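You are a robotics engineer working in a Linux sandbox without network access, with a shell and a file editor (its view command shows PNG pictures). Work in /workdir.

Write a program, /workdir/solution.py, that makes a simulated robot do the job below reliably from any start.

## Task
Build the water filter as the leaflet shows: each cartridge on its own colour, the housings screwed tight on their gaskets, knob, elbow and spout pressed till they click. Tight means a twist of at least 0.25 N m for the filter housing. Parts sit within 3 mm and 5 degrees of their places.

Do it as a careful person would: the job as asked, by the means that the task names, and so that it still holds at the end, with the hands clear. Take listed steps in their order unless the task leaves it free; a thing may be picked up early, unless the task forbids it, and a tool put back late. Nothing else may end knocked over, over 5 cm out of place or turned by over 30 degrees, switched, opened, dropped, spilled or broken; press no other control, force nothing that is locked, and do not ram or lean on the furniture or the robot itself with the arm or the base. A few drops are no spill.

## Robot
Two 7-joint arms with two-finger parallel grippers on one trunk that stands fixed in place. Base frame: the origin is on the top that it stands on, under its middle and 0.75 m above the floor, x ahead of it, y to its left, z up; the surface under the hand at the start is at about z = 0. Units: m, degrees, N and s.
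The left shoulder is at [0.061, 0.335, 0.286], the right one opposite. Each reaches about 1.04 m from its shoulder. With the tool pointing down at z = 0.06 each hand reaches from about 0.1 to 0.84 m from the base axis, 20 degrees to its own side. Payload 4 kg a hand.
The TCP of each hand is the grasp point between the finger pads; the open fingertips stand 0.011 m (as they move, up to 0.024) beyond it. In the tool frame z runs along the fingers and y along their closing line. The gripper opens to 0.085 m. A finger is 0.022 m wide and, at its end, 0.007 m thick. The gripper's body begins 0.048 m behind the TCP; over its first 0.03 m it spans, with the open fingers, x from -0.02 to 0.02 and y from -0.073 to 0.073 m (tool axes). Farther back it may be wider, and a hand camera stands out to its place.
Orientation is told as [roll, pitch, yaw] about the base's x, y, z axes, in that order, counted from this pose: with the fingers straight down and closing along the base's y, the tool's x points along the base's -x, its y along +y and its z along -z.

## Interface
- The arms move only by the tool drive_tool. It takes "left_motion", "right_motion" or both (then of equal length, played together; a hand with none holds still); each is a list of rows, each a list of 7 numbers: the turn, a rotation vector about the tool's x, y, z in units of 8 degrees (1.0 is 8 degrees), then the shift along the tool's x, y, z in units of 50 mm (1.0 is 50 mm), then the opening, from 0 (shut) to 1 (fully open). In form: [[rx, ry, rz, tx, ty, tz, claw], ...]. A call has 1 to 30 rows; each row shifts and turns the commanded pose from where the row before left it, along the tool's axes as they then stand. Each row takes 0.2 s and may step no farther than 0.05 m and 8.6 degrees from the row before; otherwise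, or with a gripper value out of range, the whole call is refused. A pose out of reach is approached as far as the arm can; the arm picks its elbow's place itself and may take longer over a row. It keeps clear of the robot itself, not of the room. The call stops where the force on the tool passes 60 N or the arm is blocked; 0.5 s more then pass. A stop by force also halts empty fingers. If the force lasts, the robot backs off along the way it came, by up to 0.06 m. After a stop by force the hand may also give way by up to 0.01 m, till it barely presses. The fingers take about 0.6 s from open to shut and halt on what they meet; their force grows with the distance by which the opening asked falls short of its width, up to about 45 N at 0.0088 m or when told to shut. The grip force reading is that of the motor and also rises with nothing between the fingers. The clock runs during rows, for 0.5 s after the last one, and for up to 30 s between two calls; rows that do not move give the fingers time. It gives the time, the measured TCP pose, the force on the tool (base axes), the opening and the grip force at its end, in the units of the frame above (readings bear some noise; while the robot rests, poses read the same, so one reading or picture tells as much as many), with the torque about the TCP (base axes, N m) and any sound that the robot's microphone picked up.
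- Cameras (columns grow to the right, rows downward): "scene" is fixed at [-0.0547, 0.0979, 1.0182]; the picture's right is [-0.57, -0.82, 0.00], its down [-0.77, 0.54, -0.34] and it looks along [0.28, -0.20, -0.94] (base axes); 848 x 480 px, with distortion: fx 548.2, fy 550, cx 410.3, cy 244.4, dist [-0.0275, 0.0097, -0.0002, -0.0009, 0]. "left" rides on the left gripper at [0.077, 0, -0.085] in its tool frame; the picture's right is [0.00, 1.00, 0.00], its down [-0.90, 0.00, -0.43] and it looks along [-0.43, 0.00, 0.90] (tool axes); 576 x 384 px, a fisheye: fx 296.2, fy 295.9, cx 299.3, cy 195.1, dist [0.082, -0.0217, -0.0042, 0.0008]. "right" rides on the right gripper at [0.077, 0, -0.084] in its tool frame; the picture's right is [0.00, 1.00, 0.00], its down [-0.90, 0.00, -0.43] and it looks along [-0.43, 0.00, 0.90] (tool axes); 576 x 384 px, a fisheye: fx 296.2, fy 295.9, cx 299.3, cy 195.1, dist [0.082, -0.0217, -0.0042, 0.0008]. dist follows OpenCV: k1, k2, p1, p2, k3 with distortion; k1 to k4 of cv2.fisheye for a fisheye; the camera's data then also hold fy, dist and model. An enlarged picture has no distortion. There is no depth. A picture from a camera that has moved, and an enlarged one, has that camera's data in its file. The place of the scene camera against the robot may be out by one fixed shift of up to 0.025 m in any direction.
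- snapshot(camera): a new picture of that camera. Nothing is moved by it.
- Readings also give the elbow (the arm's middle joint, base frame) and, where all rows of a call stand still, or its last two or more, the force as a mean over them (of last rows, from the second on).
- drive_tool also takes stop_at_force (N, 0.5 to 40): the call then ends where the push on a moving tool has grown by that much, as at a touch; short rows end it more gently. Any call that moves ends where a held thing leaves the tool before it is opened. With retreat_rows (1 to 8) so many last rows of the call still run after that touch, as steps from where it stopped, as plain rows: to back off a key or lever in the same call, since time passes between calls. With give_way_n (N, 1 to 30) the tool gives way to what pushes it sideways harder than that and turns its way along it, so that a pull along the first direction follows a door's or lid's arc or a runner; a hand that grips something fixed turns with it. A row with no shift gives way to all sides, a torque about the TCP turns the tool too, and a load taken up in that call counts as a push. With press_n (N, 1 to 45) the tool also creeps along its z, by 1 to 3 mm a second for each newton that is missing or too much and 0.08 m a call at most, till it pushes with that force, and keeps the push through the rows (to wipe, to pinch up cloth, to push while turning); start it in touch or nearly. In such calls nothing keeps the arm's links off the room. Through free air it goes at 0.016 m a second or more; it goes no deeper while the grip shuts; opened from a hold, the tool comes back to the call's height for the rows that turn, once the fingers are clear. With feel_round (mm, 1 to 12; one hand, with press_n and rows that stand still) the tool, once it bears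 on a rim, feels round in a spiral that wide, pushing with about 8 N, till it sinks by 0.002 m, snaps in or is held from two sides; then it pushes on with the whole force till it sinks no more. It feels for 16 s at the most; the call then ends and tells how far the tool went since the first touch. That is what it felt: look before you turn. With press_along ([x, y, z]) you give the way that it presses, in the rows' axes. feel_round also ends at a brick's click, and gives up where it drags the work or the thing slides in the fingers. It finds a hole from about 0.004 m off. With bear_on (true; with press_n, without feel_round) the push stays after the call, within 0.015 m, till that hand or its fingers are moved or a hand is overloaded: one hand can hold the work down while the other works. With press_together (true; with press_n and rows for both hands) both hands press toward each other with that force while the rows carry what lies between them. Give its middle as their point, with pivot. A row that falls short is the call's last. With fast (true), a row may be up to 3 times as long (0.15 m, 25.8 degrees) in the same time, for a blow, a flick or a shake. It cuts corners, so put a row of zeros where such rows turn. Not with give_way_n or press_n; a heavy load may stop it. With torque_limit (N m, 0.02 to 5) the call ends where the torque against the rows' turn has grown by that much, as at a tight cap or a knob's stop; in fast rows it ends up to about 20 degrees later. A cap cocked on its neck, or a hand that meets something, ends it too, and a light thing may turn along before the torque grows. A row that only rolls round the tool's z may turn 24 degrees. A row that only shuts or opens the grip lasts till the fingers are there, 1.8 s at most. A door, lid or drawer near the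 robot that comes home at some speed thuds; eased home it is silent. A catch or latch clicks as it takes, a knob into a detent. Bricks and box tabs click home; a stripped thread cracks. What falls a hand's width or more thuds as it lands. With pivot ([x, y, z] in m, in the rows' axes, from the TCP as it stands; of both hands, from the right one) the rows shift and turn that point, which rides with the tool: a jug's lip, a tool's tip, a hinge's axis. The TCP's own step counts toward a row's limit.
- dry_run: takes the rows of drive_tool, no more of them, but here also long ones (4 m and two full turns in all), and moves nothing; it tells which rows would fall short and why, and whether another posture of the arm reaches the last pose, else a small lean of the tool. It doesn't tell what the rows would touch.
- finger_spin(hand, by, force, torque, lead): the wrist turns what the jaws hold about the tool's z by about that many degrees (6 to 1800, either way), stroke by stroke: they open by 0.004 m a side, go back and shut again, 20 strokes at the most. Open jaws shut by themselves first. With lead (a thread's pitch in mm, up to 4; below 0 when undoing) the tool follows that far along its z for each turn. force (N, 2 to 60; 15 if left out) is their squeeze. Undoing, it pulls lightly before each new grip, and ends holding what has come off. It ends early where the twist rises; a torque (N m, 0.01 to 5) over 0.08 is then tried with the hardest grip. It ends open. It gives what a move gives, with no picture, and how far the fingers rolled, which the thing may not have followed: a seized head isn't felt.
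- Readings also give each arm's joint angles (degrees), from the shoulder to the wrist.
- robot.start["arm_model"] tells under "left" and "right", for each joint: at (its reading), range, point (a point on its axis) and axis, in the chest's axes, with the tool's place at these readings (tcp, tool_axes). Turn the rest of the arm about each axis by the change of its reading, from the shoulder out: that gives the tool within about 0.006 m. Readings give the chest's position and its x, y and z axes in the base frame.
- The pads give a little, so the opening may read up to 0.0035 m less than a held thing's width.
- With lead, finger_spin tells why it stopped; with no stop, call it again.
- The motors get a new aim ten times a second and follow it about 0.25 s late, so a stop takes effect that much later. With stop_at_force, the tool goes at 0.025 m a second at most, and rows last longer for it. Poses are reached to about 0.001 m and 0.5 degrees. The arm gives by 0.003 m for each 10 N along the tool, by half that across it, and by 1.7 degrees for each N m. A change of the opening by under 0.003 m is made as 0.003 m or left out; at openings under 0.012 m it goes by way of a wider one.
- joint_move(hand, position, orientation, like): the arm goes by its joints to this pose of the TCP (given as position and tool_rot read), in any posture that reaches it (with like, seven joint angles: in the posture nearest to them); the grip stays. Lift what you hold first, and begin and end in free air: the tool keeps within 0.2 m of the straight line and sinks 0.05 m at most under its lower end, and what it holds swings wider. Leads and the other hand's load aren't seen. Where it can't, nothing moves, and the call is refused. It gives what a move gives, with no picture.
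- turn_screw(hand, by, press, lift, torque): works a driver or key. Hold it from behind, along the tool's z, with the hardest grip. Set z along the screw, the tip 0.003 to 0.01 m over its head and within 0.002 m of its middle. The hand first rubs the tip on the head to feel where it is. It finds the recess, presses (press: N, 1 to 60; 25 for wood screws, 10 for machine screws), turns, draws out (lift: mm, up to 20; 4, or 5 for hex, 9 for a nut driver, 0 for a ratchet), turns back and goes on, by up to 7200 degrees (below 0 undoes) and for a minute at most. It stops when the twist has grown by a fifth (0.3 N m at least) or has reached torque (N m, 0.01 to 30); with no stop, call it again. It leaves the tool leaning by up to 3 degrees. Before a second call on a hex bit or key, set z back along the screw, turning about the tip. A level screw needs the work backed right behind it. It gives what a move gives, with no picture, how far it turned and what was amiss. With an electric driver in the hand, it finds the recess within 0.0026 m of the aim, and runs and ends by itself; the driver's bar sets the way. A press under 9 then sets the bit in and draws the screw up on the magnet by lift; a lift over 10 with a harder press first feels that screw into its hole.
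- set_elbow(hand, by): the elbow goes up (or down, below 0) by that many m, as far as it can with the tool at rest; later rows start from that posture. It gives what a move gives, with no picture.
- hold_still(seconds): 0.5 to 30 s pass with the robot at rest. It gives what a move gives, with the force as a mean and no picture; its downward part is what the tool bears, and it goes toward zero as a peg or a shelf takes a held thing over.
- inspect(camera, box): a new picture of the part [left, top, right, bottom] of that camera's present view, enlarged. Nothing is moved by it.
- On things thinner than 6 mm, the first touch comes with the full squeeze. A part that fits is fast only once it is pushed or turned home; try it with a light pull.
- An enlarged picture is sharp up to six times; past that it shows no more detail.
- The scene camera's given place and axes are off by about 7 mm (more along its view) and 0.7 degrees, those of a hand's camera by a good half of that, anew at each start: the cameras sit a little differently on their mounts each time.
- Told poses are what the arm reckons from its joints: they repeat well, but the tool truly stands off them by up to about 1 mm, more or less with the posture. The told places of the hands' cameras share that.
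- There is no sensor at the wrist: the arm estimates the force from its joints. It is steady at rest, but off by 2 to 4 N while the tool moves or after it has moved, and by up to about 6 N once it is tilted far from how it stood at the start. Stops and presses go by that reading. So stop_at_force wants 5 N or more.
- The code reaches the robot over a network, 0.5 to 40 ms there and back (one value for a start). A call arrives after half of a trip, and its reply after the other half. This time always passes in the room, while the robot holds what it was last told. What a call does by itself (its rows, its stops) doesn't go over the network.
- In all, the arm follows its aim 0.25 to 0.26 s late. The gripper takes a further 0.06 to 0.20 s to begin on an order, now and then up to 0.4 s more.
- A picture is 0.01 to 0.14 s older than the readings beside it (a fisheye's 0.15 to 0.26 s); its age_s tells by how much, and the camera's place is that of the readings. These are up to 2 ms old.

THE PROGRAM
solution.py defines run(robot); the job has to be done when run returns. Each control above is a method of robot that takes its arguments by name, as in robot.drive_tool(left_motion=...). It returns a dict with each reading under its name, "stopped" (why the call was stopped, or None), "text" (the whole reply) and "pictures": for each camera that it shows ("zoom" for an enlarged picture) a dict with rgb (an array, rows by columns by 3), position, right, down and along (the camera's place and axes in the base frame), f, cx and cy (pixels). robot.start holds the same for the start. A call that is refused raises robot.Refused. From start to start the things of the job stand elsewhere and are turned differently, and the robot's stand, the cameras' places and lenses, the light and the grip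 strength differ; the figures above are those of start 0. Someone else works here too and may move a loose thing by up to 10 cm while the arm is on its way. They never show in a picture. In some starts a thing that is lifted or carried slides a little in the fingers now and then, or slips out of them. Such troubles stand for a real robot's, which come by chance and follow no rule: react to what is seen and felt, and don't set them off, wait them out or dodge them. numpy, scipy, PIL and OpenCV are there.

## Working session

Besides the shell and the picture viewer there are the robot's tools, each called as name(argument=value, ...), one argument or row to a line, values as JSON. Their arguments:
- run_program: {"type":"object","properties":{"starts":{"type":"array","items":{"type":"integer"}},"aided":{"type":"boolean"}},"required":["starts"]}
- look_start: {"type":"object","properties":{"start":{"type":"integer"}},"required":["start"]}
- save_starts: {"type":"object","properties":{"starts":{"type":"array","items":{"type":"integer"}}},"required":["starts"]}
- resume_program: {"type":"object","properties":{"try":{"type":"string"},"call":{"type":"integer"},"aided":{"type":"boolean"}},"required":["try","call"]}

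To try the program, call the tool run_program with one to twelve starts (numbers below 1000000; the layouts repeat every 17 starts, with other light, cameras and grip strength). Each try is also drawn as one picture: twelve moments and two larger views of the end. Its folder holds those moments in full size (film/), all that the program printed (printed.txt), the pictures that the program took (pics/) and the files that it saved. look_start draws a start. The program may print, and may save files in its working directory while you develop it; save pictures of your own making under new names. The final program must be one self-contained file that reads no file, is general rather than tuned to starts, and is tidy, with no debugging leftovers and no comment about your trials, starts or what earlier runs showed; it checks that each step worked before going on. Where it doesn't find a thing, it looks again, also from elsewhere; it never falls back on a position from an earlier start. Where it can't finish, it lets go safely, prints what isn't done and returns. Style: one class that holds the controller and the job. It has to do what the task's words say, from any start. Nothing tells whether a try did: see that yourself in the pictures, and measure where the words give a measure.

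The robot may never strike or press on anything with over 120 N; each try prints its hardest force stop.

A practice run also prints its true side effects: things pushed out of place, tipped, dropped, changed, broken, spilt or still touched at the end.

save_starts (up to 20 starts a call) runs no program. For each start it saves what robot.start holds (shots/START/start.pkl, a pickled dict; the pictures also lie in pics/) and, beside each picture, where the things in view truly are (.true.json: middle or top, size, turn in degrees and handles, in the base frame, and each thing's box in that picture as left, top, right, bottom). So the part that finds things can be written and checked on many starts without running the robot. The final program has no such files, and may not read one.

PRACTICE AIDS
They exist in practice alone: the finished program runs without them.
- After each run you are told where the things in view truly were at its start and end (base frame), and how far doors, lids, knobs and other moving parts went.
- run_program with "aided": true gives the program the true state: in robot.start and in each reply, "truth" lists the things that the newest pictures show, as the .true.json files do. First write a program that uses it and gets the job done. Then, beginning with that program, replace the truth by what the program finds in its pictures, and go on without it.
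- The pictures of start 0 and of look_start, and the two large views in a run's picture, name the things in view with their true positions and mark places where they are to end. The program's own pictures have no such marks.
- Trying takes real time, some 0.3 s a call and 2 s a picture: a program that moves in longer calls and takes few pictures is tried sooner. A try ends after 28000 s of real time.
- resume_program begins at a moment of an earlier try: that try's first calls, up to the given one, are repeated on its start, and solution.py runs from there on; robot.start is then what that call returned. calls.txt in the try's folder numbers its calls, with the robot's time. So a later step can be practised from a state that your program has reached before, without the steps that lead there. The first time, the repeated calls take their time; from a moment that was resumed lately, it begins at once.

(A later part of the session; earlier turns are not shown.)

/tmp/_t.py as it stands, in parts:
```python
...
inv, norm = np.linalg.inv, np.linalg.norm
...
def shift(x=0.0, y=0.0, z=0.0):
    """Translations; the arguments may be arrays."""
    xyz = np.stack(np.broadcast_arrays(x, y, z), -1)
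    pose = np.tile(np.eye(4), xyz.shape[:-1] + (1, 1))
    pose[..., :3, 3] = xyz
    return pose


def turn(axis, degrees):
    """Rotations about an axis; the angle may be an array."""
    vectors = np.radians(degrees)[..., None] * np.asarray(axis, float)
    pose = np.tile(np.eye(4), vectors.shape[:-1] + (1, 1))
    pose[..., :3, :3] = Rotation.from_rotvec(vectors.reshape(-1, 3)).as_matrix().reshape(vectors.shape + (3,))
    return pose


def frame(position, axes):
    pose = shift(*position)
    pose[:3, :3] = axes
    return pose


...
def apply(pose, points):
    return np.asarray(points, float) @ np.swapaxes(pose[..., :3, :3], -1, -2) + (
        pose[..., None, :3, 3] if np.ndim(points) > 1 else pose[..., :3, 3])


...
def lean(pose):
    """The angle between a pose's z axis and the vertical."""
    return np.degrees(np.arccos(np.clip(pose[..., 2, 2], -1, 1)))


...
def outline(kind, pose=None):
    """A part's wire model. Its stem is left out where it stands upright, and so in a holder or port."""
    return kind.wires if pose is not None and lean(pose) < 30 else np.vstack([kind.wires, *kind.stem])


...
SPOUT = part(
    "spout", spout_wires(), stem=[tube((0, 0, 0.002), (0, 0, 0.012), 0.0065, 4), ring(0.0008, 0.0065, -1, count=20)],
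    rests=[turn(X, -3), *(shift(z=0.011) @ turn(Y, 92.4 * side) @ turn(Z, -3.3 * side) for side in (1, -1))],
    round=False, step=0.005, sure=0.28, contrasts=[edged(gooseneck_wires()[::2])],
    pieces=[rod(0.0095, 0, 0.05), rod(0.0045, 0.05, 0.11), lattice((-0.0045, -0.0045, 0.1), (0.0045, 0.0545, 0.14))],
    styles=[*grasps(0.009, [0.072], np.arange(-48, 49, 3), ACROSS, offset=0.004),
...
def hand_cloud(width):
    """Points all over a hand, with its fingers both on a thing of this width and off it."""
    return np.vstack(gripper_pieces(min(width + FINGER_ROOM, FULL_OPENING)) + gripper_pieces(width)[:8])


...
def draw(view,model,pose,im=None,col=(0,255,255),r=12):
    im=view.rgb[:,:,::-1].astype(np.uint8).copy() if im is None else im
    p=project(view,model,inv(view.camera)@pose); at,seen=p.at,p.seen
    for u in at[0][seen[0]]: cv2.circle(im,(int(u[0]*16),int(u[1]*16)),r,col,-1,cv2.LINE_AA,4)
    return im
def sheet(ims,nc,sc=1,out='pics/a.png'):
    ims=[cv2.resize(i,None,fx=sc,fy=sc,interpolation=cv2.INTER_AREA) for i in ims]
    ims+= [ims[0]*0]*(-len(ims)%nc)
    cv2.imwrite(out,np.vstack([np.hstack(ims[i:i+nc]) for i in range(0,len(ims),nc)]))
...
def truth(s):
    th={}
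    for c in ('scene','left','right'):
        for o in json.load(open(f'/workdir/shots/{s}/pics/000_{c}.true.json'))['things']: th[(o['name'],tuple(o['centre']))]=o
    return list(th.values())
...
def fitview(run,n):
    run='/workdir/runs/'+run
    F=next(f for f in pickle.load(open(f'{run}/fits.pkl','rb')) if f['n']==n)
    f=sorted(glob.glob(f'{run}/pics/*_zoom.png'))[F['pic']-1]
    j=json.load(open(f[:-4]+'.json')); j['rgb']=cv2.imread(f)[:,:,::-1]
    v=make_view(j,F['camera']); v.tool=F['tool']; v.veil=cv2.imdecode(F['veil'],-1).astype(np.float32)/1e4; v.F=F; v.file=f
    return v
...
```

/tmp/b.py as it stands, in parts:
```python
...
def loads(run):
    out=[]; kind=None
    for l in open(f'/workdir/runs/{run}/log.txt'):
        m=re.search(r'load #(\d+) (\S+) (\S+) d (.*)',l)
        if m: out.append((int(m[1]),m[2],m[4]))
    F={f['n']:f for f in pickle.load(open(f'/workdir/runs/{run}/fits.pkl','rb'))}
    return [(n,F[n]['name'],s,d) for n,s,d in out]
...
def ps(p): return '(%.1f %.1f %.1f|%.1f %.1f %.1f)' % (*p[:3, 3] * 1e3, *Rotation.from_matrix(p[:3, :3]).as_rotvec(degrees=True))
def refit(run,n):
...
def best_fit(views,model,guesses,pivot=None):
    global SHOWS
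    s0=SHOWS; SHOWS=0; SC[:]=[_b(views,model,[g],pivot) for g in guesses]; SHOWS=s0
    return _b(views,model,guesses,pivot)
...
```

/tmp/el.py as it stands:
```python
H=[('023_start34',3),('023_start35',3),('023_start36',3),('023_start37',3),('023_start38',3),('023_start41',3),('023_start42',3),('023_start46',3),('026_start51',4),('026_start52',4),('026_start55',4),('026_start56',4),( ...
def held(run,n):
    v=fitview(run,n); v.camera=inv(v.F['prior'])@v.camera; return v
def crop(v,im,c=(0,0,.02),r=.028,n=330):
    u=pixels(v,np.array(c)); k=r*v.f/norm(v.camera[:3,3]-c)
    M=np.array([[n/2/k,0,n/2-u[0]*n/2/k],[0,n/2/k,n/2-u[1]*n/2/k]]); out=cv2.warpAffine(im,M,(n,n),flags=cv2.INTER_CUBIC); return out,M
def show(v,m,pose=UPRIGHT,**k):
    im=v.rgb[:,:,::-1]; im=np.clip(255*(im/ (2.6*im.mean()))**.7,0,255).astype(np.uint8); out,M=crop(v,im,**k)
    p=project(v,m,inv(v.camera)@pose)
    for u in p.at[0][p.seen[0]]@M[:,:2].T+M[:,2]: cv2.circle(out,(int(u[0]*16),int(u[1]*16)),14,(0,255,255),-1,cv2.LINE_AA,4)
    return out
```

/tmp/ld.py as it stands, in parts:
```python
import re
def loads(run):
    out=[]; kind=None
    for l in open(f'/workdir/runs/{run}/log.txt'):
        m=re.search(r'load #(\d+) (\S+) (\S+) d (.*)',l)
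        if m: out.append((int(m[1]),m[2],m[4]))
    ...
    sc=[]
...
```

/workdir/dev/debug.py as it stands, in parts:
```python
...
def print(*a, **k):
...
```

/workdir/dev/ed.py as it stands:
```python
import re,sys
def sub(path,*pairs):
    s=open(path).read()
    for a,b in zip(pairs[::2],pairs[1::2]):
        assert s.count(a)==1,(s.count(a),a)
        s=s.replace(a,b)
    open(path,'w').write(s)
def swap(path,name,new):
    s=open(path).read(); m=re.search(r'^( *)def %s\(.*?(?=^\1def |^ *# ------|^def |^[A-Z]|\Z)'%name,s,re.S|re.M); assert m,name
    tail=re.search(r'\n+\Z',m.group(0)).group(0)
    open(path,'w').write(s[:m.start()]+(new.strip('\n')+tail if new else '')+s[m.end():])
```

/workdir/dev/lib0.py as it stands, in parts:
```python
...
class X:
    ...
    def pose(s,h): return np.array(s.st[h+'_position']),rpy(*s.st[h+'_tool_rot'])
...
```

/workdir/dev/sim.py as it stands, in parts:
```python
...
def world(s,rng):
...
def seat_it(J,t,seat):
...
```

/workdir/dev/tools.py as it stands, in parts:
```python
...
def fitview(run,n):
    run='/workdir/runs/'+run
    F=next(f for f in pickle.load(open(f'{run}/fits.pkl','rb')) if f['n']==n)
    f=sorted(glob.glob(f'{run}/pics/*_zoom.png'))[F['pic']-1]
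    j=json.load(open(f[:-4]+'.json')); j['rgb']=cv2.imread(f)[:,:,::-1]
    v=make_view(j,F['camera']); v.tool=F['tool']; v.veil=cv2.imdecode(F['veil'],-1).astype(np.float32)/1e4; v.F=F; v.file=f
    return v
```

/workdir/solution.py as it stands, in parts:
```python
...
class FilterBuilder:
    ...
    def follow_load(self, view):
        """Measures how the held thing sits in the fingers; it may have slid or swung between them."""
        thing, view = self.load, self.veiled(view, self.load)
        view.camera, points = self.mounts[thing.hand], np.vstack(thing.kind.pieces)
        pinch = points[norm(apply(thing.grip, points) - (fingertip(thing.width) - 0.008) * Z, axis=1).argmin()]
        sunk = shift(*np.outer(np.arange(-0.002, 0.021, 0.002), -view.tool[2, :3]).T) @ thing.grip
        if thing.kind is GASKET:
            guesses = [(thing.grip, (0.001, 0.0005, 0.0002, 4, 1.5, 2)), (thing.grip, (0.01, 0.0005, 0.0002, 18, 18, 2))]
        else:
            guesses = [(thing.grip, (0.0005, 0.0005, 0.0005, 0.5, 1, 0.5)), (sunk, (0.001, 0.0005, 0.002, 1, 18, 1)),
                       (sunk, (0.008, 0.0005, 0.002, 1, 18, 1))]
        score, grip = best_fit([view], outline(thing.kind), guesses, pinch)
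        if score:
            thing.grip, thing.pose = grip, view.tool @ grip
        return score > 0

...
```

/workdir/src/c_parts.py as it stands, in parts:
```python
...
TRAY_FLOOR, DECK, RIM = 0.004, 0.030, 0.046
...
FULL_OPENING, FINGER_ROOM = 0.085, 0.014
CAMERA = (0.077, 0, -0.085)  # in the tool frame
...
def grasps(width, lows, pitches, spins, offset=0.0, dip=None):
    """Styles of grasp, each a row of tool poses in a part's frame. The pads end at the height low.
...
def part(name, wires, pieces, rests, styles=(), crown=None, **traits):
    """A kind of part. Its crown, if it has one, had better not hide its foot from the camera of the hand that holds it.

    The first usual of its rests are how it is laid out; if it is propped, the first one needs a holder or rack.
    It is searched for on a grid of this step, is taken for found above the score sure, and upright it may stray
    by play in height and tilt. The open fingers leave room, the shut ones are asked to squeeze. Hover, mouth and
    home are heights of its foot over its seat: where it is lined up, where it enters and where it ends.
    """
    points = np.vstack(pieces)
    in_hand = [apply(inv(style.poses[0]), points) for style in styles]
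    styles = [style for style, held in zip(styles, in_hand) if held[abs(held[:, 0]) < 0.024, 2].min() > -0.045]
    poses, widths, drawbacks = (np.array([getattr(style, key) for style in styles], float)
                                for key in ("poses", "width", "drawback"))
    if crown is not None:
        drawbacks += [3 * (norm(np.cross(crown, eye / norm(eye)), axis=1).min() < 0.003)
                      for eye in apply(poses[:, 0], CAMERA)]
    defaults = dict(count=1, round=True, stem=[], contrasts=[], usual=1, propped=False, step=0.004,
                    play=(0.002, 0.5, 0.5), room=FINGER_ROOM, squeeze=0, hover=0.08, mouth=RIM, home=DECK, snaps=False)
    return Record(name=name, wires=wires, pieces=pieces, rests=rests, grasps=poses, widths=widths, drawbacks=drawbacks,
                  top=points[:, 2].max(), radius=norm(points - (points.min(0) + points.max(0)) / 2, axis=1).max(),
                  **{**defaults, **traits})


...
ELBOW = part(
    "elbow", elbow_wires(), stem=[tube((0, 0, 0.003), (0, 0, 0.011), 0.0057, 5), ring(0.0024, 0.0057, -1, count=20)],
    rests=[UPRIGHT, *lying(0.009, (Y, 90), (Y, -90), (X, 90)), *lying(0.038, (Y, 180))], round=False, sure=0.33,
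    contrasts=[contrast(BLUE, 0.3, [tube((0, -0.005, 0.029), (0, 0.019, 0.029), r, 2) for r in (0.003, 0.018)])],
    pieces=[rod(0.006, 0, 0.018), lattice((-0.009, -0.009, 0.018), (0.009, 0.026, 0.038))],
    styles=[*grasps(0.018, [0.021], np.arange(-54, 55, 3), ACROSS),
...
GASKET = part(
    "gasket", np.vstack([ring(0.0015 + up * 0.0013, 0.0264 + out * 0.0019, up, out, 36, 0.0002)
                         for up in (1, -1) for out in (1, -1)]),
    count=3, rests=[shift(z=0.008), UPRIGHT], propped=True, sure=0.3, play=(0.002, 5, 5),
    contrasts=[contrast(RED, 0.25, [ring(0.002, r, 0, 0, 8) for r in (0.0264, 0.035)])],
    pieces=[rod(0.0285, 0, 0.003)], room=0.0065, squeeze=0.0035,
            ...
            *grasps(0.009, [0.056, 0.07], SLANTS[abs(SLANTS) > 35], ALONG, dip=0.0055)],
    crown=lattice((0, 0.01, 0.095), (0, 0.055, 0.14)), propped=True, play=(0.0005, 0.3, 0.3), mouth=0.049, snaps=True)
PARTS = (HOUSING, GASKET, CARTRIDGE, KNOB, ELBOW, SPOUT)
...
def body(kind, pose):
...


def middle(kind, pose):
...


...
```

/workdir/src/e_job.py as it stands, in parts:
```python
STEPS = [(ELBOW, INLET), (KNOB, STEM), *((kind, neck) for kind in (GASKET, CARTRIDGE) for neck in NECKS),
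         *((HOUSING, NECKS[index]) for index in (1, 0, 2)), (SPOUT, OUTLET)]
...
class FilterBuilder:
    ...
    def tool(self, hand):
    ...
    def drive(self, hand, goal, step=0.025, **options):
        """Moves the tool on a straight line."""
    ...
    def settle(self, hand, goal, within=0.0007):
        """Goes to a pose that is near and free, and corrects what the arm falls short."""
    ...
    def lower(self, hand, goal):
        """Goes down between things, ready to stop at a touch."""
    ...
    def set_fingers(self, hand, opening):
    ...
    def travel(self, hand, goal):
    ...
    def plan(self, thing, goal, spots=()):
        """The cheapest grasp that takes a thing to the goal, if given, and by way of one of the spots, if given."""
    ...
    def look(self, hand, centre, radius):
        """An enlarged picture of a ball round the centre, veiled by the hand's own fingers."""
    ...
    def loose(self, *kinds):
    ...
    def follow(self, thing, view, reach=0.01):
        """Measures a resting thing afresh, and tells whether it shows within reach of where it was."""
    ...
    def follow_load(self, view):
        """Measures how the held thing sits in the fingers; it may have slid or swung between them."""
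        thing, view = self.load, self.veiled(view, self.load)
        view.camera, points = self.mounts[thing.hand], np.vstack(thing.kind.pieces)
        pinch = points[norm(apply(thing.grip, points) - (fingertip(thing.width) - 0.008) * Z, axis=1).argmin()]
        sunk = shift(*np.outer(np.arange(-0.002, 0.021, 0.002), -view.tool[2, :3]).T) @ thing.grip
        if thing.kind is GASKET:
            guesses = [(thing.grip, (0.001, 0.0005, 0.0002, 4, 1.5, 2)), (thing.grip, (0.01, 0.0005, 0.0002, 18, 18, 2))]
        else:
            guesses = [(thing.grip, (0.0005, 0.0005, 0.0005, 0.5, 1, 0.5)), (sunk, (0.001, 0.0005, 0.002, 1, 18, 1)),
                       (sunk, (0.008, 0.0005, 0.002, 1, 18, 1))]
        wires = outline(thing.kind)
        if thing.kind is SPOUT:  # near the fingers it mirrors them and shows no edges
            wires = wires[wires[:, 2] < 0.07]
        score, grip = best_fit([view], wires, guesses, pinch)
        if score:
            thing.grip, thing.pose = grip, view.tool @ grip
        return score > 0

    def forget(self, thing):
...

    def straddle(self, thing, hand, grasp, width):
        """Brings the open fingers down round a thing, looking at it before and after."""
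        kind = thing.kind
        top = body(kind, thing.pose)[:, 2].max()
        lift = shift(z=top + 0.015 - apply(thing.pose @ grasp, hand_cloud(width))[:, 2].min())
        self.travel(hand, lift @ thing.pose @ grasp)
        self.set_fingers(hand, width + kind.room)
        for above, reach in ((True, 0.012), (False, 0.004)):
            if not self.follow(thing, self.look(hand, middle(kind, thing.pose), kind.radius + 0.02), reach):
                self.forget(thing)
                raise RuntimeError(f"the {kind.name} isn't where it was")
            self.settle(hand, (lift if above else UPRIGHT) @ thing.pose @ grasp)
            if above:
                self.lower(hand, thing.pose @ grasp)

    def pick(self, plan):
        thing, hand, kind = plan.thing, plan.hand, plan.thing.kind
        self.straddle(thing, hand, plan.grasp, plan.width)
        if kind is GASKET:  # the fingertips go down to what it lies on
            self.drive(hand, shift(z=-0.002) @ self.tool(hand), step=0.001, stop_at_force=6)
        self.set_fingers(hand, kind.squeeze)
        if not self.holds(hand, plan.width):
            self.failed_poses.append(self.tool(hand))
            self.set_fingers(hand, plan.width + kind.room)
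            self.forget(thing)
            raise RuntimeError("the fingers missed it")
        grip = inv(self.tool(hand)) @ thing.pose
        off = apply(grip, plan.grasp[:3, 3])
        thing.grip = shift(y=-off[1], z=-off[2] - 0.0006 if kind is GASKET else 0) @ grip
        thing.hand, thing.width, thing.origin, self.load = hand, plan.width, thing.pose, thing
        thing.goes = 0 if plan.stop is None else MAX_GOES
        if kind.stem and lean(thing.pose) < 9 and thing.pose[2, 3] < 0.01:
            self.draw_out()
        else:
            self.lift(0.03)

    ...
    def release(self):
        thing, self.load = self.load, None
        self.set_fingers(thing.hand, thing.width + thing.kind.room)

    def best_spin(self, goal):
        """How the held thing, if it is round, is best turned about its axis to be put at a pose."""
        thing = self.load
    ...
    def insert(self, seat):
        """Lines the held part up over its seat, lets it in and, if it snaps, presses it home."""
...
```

View /workdir/pics/a.png

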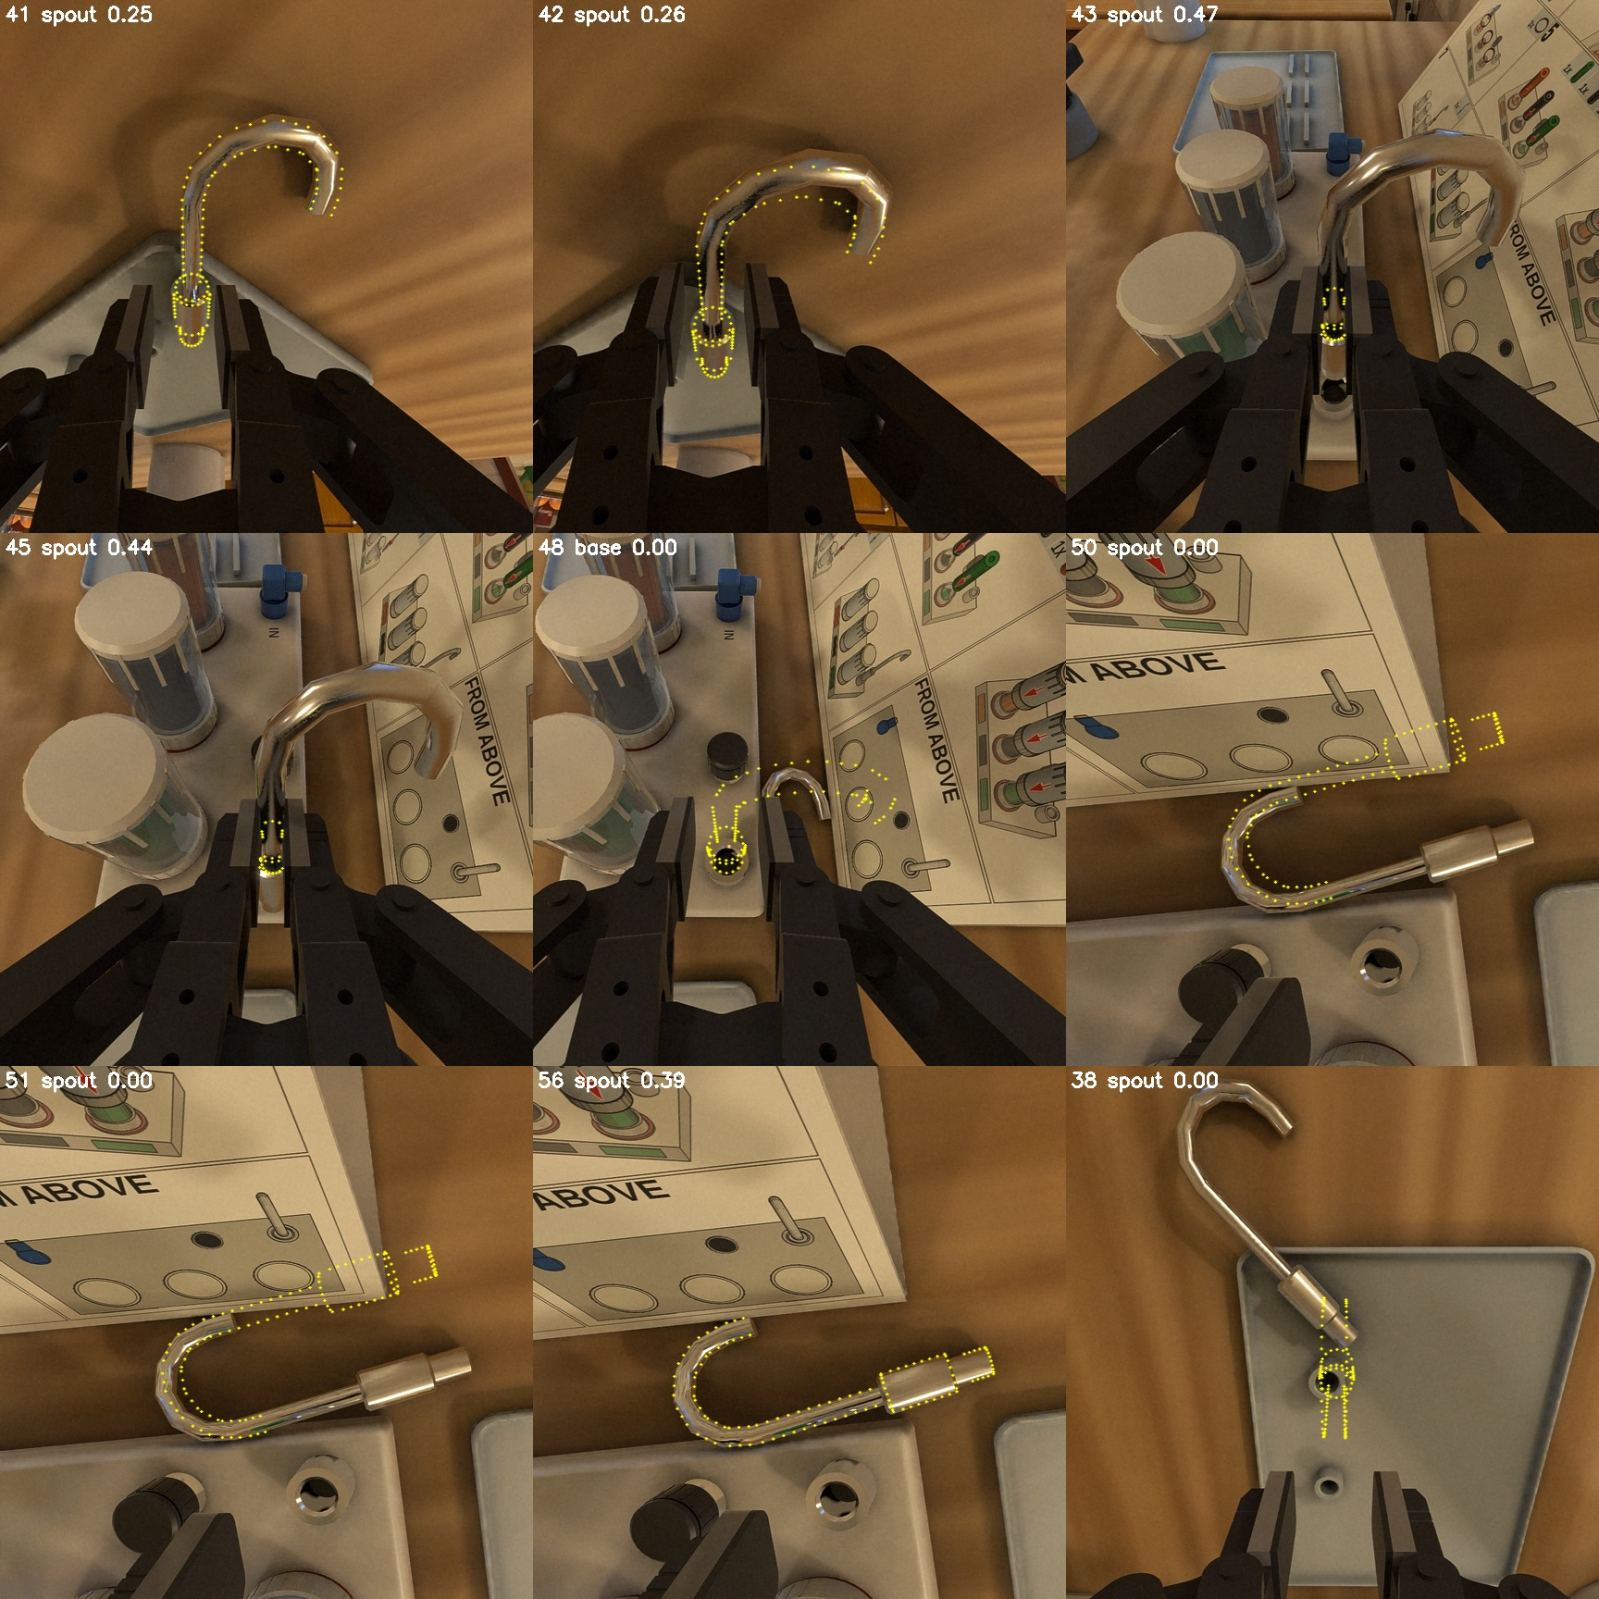

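```bash
cd /workdir; python3 - <<'E'
import sys; sys.path.insert(0,'/workdir/dev')
from ed import *
sub('src/e_job.py','''        wires = outline(thing.kind)
        if thing.kind is SPOUT:  # near the fingers it mirrors them and shows no edges
            wires = wires[wires[:, 2] < 0.07]
        score, grip = best_fit([view], wires, guesses, pinch)
''','''        score, grip = best_fit([view], outline(thing.kind), guesses, pinch)
''')
E
cat > /tmp/a.py <<'E'
import glob
for s in range(17):
    T={o['name']:o for o in truth(s)}
    b,l=T.get('water filter base'),T.get('water filter leaflet')
    print(s,b['centre'],b.get('yaw',b.get('turn')),l and (l['centre'],l['size'],l.get('yaw',l.get('turn')),l.get('tilt')), l and round(l['centre'][0]-b['centre'][0],3))
for r in sorted(glob.glob('runs/026_*')+['runs/028_start59']):
    r=r[5:]
    for n,k,s,d in [l for l in loads(r) if l[1]=='spout']:
        v,g,sc=refit(r,n); p=v.F['prior']
        print(r,n,s,d,'-> %.2f'%sc,ps(frame(g[:3,3]-p[:3,3],g[:3,:3]@p[:3,:3].T)))
E
cat /tmp/el.py /tmp/ld.py /tmp/a.py > /tmp/b.py; dev/r.sh /tmp/b.py; cat dev/plans.sh; cat dev/sim.py
```

```text
0 [0.334, -0.084, 0.028] 14.0 ([0.608, -0.053, 0.133], [0.42, 0.193, 0.265], -87.0, 0) 0.274
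1 [0.296, -0.208, 0.028] -160.0 ([0.576, -0.212, 0.133], [0.42, 0.193, 0.265], -88.0, 0) 0.28
2 [0.29, -0.193, 0.028] -99.0 ([0.527, -0.114, 0.133], [0.42, 0.193, 0.265], -100.0, 0) 0.237
3 [0.369, -0.139, 0.028] -36.0 ([0.633, -0.132, 0.133], [0.42, 0.193, 0.265], -90.0, 0) 0.264
4 [0.338, -0.2, 0.028] 49.0 ([0.614, -0.178, 0.133], [0.42, 0.193, 0.265], -86.0, 0) 0.276
5 [0.357, -0.124, 0.028] 24.0 ([0.636, -0.131, 0.133], [0.42, 0.193, 0.265], -90.0, 0) 0.279
6 [0.355, -0.184, 0.028] -90.0 ([0.559, -0.231, 0.133], [0.42, 0.193, 0.265], -95.0, 0) 0.204
7 [0.384, -0.154, 0.028] -91.0 ([0.609, -0.178, 0.133], [0.42, 0.193, 0.265], -90.0, 0) 0.225
8 [0.309, -0.192, 0.028] -93.0 ([0.519, -0.128, 0.133], [0.42, 0.193, 0.265], -91.0, 0) 0.21
9 [0.302, -0.112, 0.028] 148.0 ([0.583, -0.084, 0.133], [0.42, 0.193, 0.265], -91.0, 0) 0.281
10 [0.381, -0.163, 0.028] -94.0 ([0.615, -0.141, 0.133], [0.42, 0.193, 0.265], -94.0, 0) 0.234
11 [0.298, -0.188, 0.028] 25.0 ([0.577, -0.237, 0.133], [0.42, 0.193, 0.265], -88.0, 0) 0.279
12 [0.357, -0.203, 0.028] 10.0 ([0.633, -0.178, 0.133], [0.42, 0.193, 0.265], -89.0, 0) 0.276
13 [0.411, -0.138, 0.028] -84.0 ([0.621, -0.168, 0.133], [0.42, 0.193, 0.265], -91.0, 0) 0.21
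14 [0.29, -0.211, 0.028] 33.0 ([0.574, -0.179, 0.133], [0.42, 0.193, 0.265], -89.0, 0) 0.284
15 [0.268, -0.196, 0.028] 115.0 ([0.532, -0.139, 0.133], [0.42, 0.193, 0.265], -88.0, 0) 0.264
16 [0.333, -0.104, 0.028] 171.0 ([0.607, -0.167, 0.133], [0.42, 0.193, 0.265], -87.0, 0) 0.274
026_start51 111 0.24 (1.5 -0.6 -0.2|0.4 1.0 0.1) -> 0.30 (1.6 -0.4 -0.3|0.3 1.2 0.0)
026_start51 113 0.22 (-0.2 0.6 0.2|-0.3 -0.2 0.4) -> 0.31 (-0.1 0.6 0.1|-0.2 -0.1 0.4)
026_start52 112 0.35 (0.3 0.2 -0.2|-0.3 0.2 -0.0) -> 0.38 (0.7 -0.0 -0.5|-0.2 0.5 -0.1)
026_start52 114 0.30 (-0.3 -0.4 0.2|0.1 -0.3 -0.2) -> 0.29 (0.2 -0.1 -0.1|-0.0 0.1 -0.1)
026_start55 113 0.35 (0.2 -0.1 0.0|-0.2 0.2 0.0) -> 0.41 (0.4 0.2 -0.0|-0.3 0.3 0.2)
026_start55 115 0.34 (0.3 0.0 -0.0|-0.0 0.2 0.2) -> 0.38 (0.6 0.1 -0.3|0.0 0.5 0.3)
026_start56 110 0.27 (0.6 -0.2 -0.1|-0.1 0.3 0.0) -> 0.36 (1.0 -0.1 -0.4|-0.1 0.7 0.0)
026_start56 112 0.26 (0.3 0.4 -0.2|-0.2 0.3 0.2) -> 0.31 (0.7 0.1 -0.5|-0.0 0.7 0.1)
026_start63 108 0.40 (0.6 -0.4 -0.1|0.2 0.3 -0.2) -> 0.44 (0.7 -0.0 -0.4|-0.0 0.6 -0.1)
026_start63 110 0.34 (0.1 -0.0 -0.1|0.0 0.1 0.1) -> 0.40 (0.2 -0.0 -0.2|-0.1 0.2 0.0)
028_start59 32 0.00 (0.0 0.0 0.0|0.0 0.0 0.0) -> 0.00 (0.0 0.0 0.0|0.0 0.0 0.0)
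028_start59 33 0.00 (0.0 0.0 0.0|0.0 0.0 0.0) -> 0.00 (0.0 0.0 0.0|0.0 0.0 0.0)
028_start59 34 0.00 (0.0 0.0 0.0|0.0 0.0 0.0) -> 0.00 (0.0 0.0 0.0|0.0 0.0 0.0)
028_start59 35 0.00 (0.0 0.0 0.0|0.0 0.0 0.0) -> 0.00 (0.0 0.0 0.0|0.0 0.0 0.0)
028_start59 43 0.47 (11.2 0.2 18.9|-0.1 16.2 -0.2) -> 0.00 (0.0 0.0 0.0|0.0 0.0 0.0)
028_start59 45 0.44 (-0.1 0.1 -0.2|-0.1 -0.2 -0.1) -> 0.00 (0.0 0.0 0.0|0.0 0.0 0.0)
#!/bin/bash
cd /workdir; cat src/[a-e]_*.py dev/tools.py dev/sim.py dev/rt.py > /tmp/_rt.py
OMP_NUM_THREADS=1 python3 /tmp/_rt.py $1 0 1 2 3 4 5 6 7 8 > /tmp/o1 2>&1 & OMP_NUM_THREADS=1 python3 /tmp/_rt.py $1 9 10 11 12 13 14 15 16 > /tmp/o2 2>&1; wait; cat /tmp/o1 /tmp/o2 | grep "\[\|!!\|Err"
import time
KN={k.name:k for k in (*PARTS,HOLDER)}
class Mock:
    class Refused(Exception): pass
    def __init__(s,n): s.start=pickle.load(open(f'/workdir/shots/{n}/start.pkl','rb')); s.log=[]
    def put(s,hand,pose,q):
        J=s.J; return {hand+'_position':pose[:3,3].tolist(),hand+'_tool_rot':Rotation.from_matrix((pose@DOWN)[:3,:3]).as_euler('xyz',degrees=True).tolist(),hand+'_joint angles':list(q),'stopped':None,'text':''}
    def joint_move(s,hand,position,orientation,like):
        s.log.append((hand,np.array(s.J.state[hand+'_joint angles']),np.array(like)))
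        return s.put(hand,arm_forward(s.J.arms[hand],like)[2],like)
    def drive_tool(s,left_motion=None,right_motion=None,**o):
        hand='left' if left_motion else 'right'; p=s.J.tool(hand); q=np.array(s.J.state[hand+'_joint angles']); arm=s.J.arms[hand]
        for r in left_motion or right_motion:
            p=p@shift(*np.array(r[3:6])*.05)@frame((0,0,0),Rotation.from_rotvec(np.array(r[:3])*8,degrees=True).as_matrix())
        sw=np.arange(-60,61,5); Q,room=arm_inverse(arm,np.array([p]*len(sw)),sw); q=Q[norm(Q-q,axis=1).argmin()]
        return s.put(hand,p,q)
def world(s,rng):
    m=Mock(s); J=m.J=FilterBuilder(m); T=truth(s); b=[o for o in T if o['name'].endswith('base')][0]
    J.base=new_thing(BASE,shift(*b['centre'][:2])@turn(Z,b['yaw'])); J.things.append(J.base)
    J.ground=surroundings(body(BASE,J.base.pose)[:,0].max()+.012,J.base.pose[1,3])
    for o in sorted(T,key=lambda o:o.get('tilt',0)):
        k=KN.get(o['name'].split()[-1])
        if not k or k is HOLDER: continue
        P=shift(*o['centre'])@turn(Z,o['yaw'])@shift(*-middle(k,UPRIGHT))
        if o['tilt']>45:
            tr=cKDTree(np.vstack([body(t.kind,t.pose) for t in J.things]))
            for i in range(100):
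                P=shift(*o['centre'])@turn(Z,rng.uniform(0,360))@turn(Y,90)@shift(*-middle(k,UPRIGHT))
                if tr.query(body(k,P)[::5],distance_upper_bound=.02)[0].min()>.006: break
        if o['tilt']<45: P[2,3]=o['foot_top_z'][0]
        J.things.append(new_thing(k,P)); J.things[-1].colour=np.zeros(3)
    for h in HANDS:
        q=arm_inverse(J.arms[h],RESTS[h])[0]; J.state.update(m.put(h,RESTS[h],q))
    return J
def seat_it(J,t,seat):
    t.seat=seat@shift(z=t.kind.home); t.pose=J.base.pose@t.seat
def mock_pick(J,p):
    t,h=p.thing,p.hand; pts=body(t.kind,t.pose)
    lift=shift(z=pts[:,2].max()+0.015-apply(t.pose@p.grasp,hand_cloud(p.width))[:,2].min())
    J.travel(h,lift@t.pose@p.grasp); J.drive(h,t.pose@p.grasp); J.state[h+'_gripper_width']=p.width
    t.grip=inv(p.grasp); t.hand,t.width,t.origin,J.load=h,p.width,t.pose,t; J.rise(h,.03)
import zlib,io
class _Unp(pickle.Unpickler):
    def persistent_load(s,n): return KN[n] if isinstance(n,str) else [*NECKS,INLET,STEM,OUTLET][n]
def state(run,t):
    S=pickle.load(open(f'/workdir/runs/{run}/states.pkl','rb')); t=min(S,key=lambda u:abs(u-t))
    J=FilterBuilder.__new__(FilterBuilder); vars(J).update(_Unp(io.BytesIO(zlib.decompress(S[t]))).load())
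    m=Mock(0); m.J=J; J.robot=m; J.troubles=(RuntimeError,m.Refused); J.base.kind.contrasts=BASE.contrasts[:J.base.kind.contrasts]
    print('state at',t,sorted(S)); return J
def zoom(run,n,J,hand,opening=.085):
    f=sorted(glob.glob(f'/workdir/runs/{run}/pics/*_zoom.png'))[n-1]
    j=json.load(open(f[:-4]+'.json')); j['rgb']=cv2.imread(f)[:,:,::-1]
    st=pickle.load(open('/workdir/shots/0/start.pkl','rb')); l=J.lenses[hand]
    F=[q for q in pickle.load(open(f'/workdir/runs/{run}/fits.pkl','rb')) if q['name']!='x' and abs(np.linalg.norm(inv(q['tool'])@q['camera']-J.mounts[hand]))<1e-4][0]
    g=sorted(glob.glob(f'/workdir/runs/{run}/pics/*_zoom.png'))[F['pic']-1]; k=json.load(open(g[:-4]+'.json'))
    return f,j,F,k
```

```bash
cd /workdir; for r in runs/0*; do [ -f $r/log.txt ] || continue; n=$(grep -c INSTALL $r/log.txt); s=$(grep "slipped\|left the tool" $r/log.txt | grep '!!' | cut -c1-30 | tr '\n' ';'); echo "$(basename $r) $n $s"; done | awk '$2>5' ; cat dev/rt.py
```

```text
015_start7 6  300.8 !! gasket: it slipped o;
017_start3 8 
017_start7 6 
018_start3 10 
018_start9 9 
021_start12 10 
021_start3 11 
021_start4 10 
021_start9 12 
023_start34 12 
023_start35 12 
023_start36 12 
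023_start37 12 
023_start38 12  329.7 !! gasket: stopped (lef; 441.5 !! gasket: it slipped o;
023_start41 12 
023_start42 11 
026_start51 12 
026_start52 12 
026_start55 12 
026_start56 12 
026_start59 10 
026_start63 12 
def bare(J,s):
    pts=[body(t.kind,t.pose)[::5,:2] for t in J.things]
    for o in truth(s):
        if 'tray' in o['name']: pts.append(placed(shift(*o['centre'])@turn(Z,o['yaw']),rectangle(.1,.13,0,count=30))[:,:2])
    tr=cKDTree(np.vstack(pts)); places=lattice((0.14,-0.62,0),(0.5,0.3,0),0.01); room=tr.query(places[:,:2])[0]; H=J.relief()[-1]; spots=[]
    for st in STATIONS:
        near=(abs(places-st)[:,:2]<.2).all(1)
        for p in places[np.argsort(-room*near)[:np.sum(room*near>.06)]]:
            if H[cells(p)]<0 and all(norm(p-q)>.1 for q in spots): spots.append(p)
        if len(spots)>3: break
    return spots
def one(s,seed):
    rng=np.random.default_rng(100*seed+s); J=world(s,rng); out=[]; J.bare_spots=lambda: out.append('BARE') or bare(J,s)
    for kind,seat in STEPS:
        goal=J.base.pose@seat@shift(z=kind.mouth if kind is GASKET else kind.home)
        c=J.loose(kind)
        if kind in (GASKET,CARTRIDGE):
            seat_it(J,c[0],seat); continue
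        for go in range(5):
            t0=time.process_time()
            try: p=J.choose(c,goal)
            except RuntimeError as e: out.append('!!'+str(e)); t=c[0]; break
            t=p.thing; msg=''; t0=time.process_time()-t0
            try:
                mock_pick(J,p); tilt=180-lean(J.tool(p.hand)); n=len(J.robot.log)
                if p.stop is None: pose=J.base.pose@seat@shift(z=kind.hover)@J.best_spin(goal)
                else: pose=shift(z=.03)@p.stop@J.best_spin(p.stop)
                tool=pose@inv(t.grip); J.travel(p.hand,tool); L=J.robot.log[n:]
                top=max(arm_forward(J.arms[h],b)[2][2,3] for h,a,b in L)
                msg='%d>%d top %.2f'%(tilt,180-lean(tool),top)+(' via %.2f %.2f l%d'%(*p.stop[:2,3],lean(p.stop)) if p.stop is not None else '')
                if p.stop is not None: J.drive(p.hand,shift(z=-.03)@tool); t.pose=shift(z=-.03)@pose
            except RuntimeError as e: msg='!!'+str(e)
            J.load=None
            if p.cost>7 or go or p.stop is not None or '!!' in msg: out.append('[%s %s %.1f %s %ds]'%(t.kind.name[:2],p.hand[0],p.cost,msg,t0))
            if p.stop is None: break
        seat_it(J,t,seat); J.load=None
        for h in HANDS: J.state.update(J.robot.put(h,RESTS[h],arm_inverse(J.arms[h],RESTS[h])[0]))
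    print(s,seed,*out,flush=True)
for s in map(int,sys.argv[2:]): one(s,int(sys.argv[1]))
```

```bash
cd /workdir; cat > /tmp/e8.py <<'E'
import sys; sys.path.insert(0,'/workdir/dev')
from ed import *
sub('src/c_parts.py','drawbacks += [3 * (norm','drawbacks += [9 * (norm')
sub('src/c_parts.py','''The open fingers leave room, the shut ones are asked to squeeze. Hover, mouth and
    home are heights of its foot over its seat: where it is lined up, where it enters and where it ends.
''','''The open fingers leave room and come and go lengthwise by standoff; the shut ones
    are asked to squeeze. Hover, mouth and home are heights of its foot over its seat: where it is lined up, where
    it enters and where it ends.
''')
sub('src/c_parts.py','''                    play=(0.002, 0.5, 0.5), room=FINGER_ROOM, squeeze=0, hover=0.08, mouth=RIM, home=DECK, snaps=False)
''','''                    play=(0.002, 0.5, 0.5), room=FINGER_ROOM, standoff=0, squeeze=0, hover=0.08, mouth=RIM, home=DECK,
                    snaps=False)
''')
sub('src/c_parts.py','''propped=True, play=(0.0005, 0.3, 0.3), mouth=0.049, snaps=True)''','''propped=True, play=(0.0005, 0.3, 0.3), standoff=0.035,
    mouth=0.049, snaps=True)''')
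swap('src/e_job.py','straddle','''    def straddle(self, thing, hand, grasp, width):
        """Brings the open fingers down round a thing, looking at it before and after."""
        kind, near = thing.kind, grasp @ shift(z=-thing.kind.standoff)
        top = body(kind, thing.pose)[:, 2].max()
        lift = shift(z=max(top + 0.015 - apply(thing.pose @ near, hand_cloud(width))[:, 2].min(), 0))

        def check(reach):
            if not self.follow(thing, self.look(hand, middle(kind, thing.pose), kind.radius + 0.02), reach):
                self.forget(thing)
                raise RuntimeError(f"the {kind.name} isn't where it was")

        self.travel(hand, lift @ thing.pose @ near)
        self.set_fingers(hand, width + kind.room)
        check(0.012)
        self.settle(hand, lift @ thing.pose @ near)
        if kind.standoff:
            self.lower(hand, thing.pose @ near)
        try:
            self.lower(hand, thing.pose @ grasp)
            check(0.004)
            self.settle(hand, thing.pose @ grasp)
        except RuntimeError:
            self.back_off(hand, kind)
            raise

    def back_off(self, hand, kind):
        if kind.standoff:
            self.drive(hand, self.tool(hand) @ shift(z=-kind.standoff), step=0.007)
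''')
sub('src/e_job.py','''        self.set_fingers(thing.hand, thing.width + thing.kind.room)

''','''        self.set_fingers(thing.hand, thing.width + thing.kind.room)
        self.back_off(thing.hand, thing.kind)

''')
sub('src/e_job.py','''            self.set_fingers(hand, plan.width + kind.room)
            self.forget(thing)
''','''            self.set_fingers(hand, plan.width + kind.room)
            self.back_off(hand, kind)
            self.forget(thing)
''')
sub('src/e_job.py','''        if thing.kind is GASKET:
            guesses = [(thing.grip, (0.001''','''        if thing.kind is SPOUT:  # its round tube may also roll between them
            sunk = sunk[:, None] @ turn(Z, np.arange(-12, 13, 3))
        if thing.kind is GASKET:
            guesses = [(thing.grip, (0.001''')
E
python3 /tmp/e8.py
cat > /tmp/a.py <<'E'
ims=[]
for r,n in [('028_start59',43),('026_start51',111),('026_start51',113),('026_start56',112)]:
        v,g,sc=refit(r,n); p=v.F['prior']
        print(r,n,'-> %.2f'%sc,ps(frame(g[:3,3]-p[:3,3],g[:3,:3]@p[:3,:3].T)), ps(inv(p)@g))
        v=fitview(r,n)
        if r[:3]=='028': ims+=[draw(v,outline(SPOUT),g,r=20),draw(v,outline(SPOUT),p,r=20)]
sheet(ims,2)
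E
cat /tmp/el.py /tmp/ld.py /tmp/a.py > /tmp/b.py; dev/r.sh /tmp/b.py
cat > /tmp/a.py <<'E'
for s in range(17):
    J=world(s,np.random.default_rng(s)); out=[]
    for kind,seat in STEPS:
        c=J.loose(kind)
        if kind in (ELBOW,SPOUT):
            goal=J.base.pose@seat@shift(z=kind.home); p=J.plan(c[0],goal)
            st=[i for i in range(len(kind.grasps)) if np.allclose(kind.grasps[i,0],p.grasp)][0]
            eye=apply(p.grasp,CAMERA)
            out.append('%s %s cost %.1f %s tilt %d db %.1f eye %d'%(kind.name,p.hand[0],p.cost,'ACROSS' if abs(p.grasp[0,1])>.9 else 'ALONG',180-lean(p.grasp),kind.drawbacks[st],np.degrees(np.arccos(eye[2]/norm(eye)))))
        seat_it(J,c[0],seat)
    print(s,*out,sep=' | ',flush=True)
E
cat dev/sim.py /tmp/a.py > /tmp/b.py; dev/r.sh /tmp/b.py
```

```text
028_start59 43 -> 0.00 (0.0 0.0 0.0|0.0 0.0 0.0) (0.0 -0.0 0.0|-0.0 -0.0 -0.0)
026_start51 111 -> 0.39 (1.4 0.1 -0.1|0.0 1.1 2.8) (-0.1 -1.4 -0.1|-1.1 0.3 -2.8)
026_start51 113 -> 0.31 (-0.1 0.6 0.1|-0.2 -0.1 0.4) (-0.6 0.1 -0.1|0.1 0.3 -0.4)
026_start56 112 -> 0.41 (0.3 0.0 1.7|1.6 1.3 5.4) (-0.0 0.2 -1.7|-1.3 -0.1 -5.6)
0 | elbow r cost 2.4 ACROSS tilt 6 db 0.0 eye 35 | spout r cost 1.0 ACROSS tilt 6 db 0.0 eye 25
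1 | elbow r cost 9.7 ACROSS tilt 48 db 0.5 eye 72 | spout r cost 5.9 ACROSS tilt 33 db 0.0 eye 42
2 | elbow r cost 2.0 ALONG tilt 20 db 0.0 eye 47 | spout r cost 4.7 ACROSS tilt 8 db 0.0 eye 27
3 | elbow r cost 1.8 ALONG tilt 33 db 0.0 eye 57 | spout r cost 1.8 ACROSS tilt 17 db 0.0 eye 32
4 | elbow r cost 2.9 ACROSS tilt 15 db 0.0 eye 42 | spout r cost 1.0 ACROSS tilt 12 db 0.0 eye 29
5 | elbow r cost 2.8 ACROSS tilt 8 db 0.0 eye 37 | spout r cost 1.0 ACROSS tilt 12 db 0.0 eye 29
6 | elbow r cost 3.6 ACROSS tilt 12 db 0.0 eye 20 | spout r cost 3.6 ACROSS tilt 3 db 0.0 eye 23
7 | elbow r cost 1.3 ALONG tilt 27 db 0.0 eye 52 | spout r cost 3.0 ACROSS tilt 8 db 0.0 eye 27
8 | elbow r cost 1.8 ALONG tilt 17 db 0.0 eye 45 | spout r cost 9.4 ALONG tilt 72 db 0.5 eye 71
9 | elbow r cost 1.8 ALONG tilt 33 db 0.0 eye 57 | spout r cost 1.4 ACROSS tilt 3 db 0.0 eye 23
10 | elbow r cost 2.0 ALONG tilt 20 db 0.0 eye 47 | spout r cost 3.0 ACROSS tilt 6 db 0.0 eye 25
11 | elbow r cost 6.9 ACROSS tilt 15 db 0.0 eye 17 | spout r cost 1.2 ACROSS tilt 8 db 0.0 eye 27
12 | elbow r cost 3.1 ACROSS tilt 0 db 0.0 eye 30 | spout r cost 1.0 ACROSS tilt 12 db 0.0 eye 29
13 | elbow r cost 2.0 ALONG tilt 20 db 0.0 eye 47 | spout r cost 3.1 ACROSS tilt 17 db 0.0 eye 32
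14 | elbow r cost 10.7 ACROSS tilt 42 db 0.0 eye 65 | spout r cost 1.1 ACROSS tilt 8 db 0.0 eye 27
15 | elbow r cost 1.8 ALONG tilt 33 db 0.0 eye 57 | spout r cost 1.9 ACROSS tilt 8 db 0.0 eye 27
16 | elbow r cost 1.0 ACROSS tilt 0 db 0.0 eye 30 | spout r cost 0.8 ACROSS tilt 8 db 0.0 eye 27
```

View /workdir/pics/a.png

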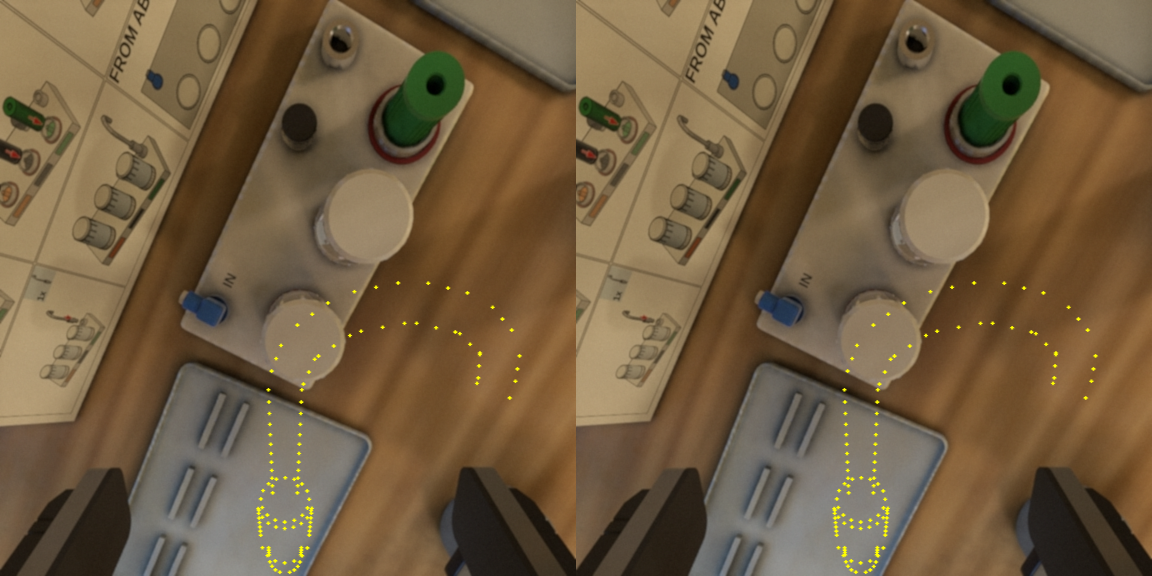

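```bash
cd /workdir; head -3 runs/028_start59/calls.txt; grep -n "resum\|repeat" runs/028_start59/calls.txt | head; ls runs/028_start59/pics/*_zoom.png | wc -l; ls runs/028_start59/pics/*_zoom.png | sed -n '1p;80,84p'; ls runs/028_start59 | head -20 | tr '\n' ' '; awk '$1<=486 && /inspect/' runs/028_start59/calls.txt | wc -l;  grep -c inspect runs/028_start59/calls.txt
```

```text
1 1.1 s drive_tool
2 1.9 s drive_tool
3 6.4 s joint_move
141
runs/028_start59/pics/1000_zoom.png
runs/028_start59/pics/704_zoom.png
runs/028_start59/pics/730_zoom.png
runs/028_start59/pics/737_zoom.png
runs/028_start59/pics/748_zoom.png
runs/028_start59/pics/753_zoom.png
calls.txt film film.png fit001.jpg fit002.jpg fit003.jpg fit004.jpg fit005.jpg fit006.jpg fit007.jpg fit008.jpg fit009.jpg fit010.jpg fit011.jpg fit012.jpg fit013.jpg fit014.jpg fit015.jpg fit016.jpg fit017.jpg 78
218
```

```bash
cd /workdir; python3 - <<'E'
import sys; sys.path.insert(0,'/workdir/dev')
from ed import *
sub('dev/tools.py',"""    f=sorted(glob.glob(f'{run}/pics/*_zoom.png'))[F['pic']-1]
""","""    f=sorted(glob.glob(f'{run}/pics/*_zoom.png'),key=lambda f:int(os.path.basename(f).split('_')[0]))[F['pic']-1+('resumed' in open(f'{run}/log.txt').readline())]
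""")
sub('src/e_job.py','''        if thing.kind is SPOUT:  # its round tube may also roll between them
            sunk = sunk[:, None] @ turn(Z, np.arange(-12, 13, 3))
''','')
E
cat > /tmp/a.py <<'E'
ims=[]
for r,n in [('028_start59',43)]:
        v,g,sc=refit(r,n); p=v.F['prior']
        print(r,n,'-> %.2f'%sc,ps(frame(g[:3,3]-p[:3,3],g[:3,:3]@p[:3,:3].T)), ps(inv(p)@g))
        v=fitview(r,n)
        ims+=[draw(v,outline(SPOUT),g,r=20),draw(v,outline(SPOUT),p,r=20)]
        sc,g=best_fit([v],outline(SPOUT),[(p@turn(Z,np.arange(-15,16,3)),(.008,.0005,.004,1,10,1))],np.array([0,0,.07]))
        print(sc,ps(inv(p)@g)); ims+=[draw(v,outline(SPOUT),g,r=20)]
sheet(ims,3)
E
cat /tmp/el.py /tmp/ld.py /tmp/a.py > /tmp/b.py; dev/r.sh /tmp/b.py
```

```text
028_start59 43 -> 0.00 (0.0 0.0 0.0|0.0 0.0 0.0) (0.0 -0.0 0.0|-0.0 -0.0 -0.0)
0.4015418929283065 (1.2 -0.4 4.8|-0.3 0.8 8.0)
```

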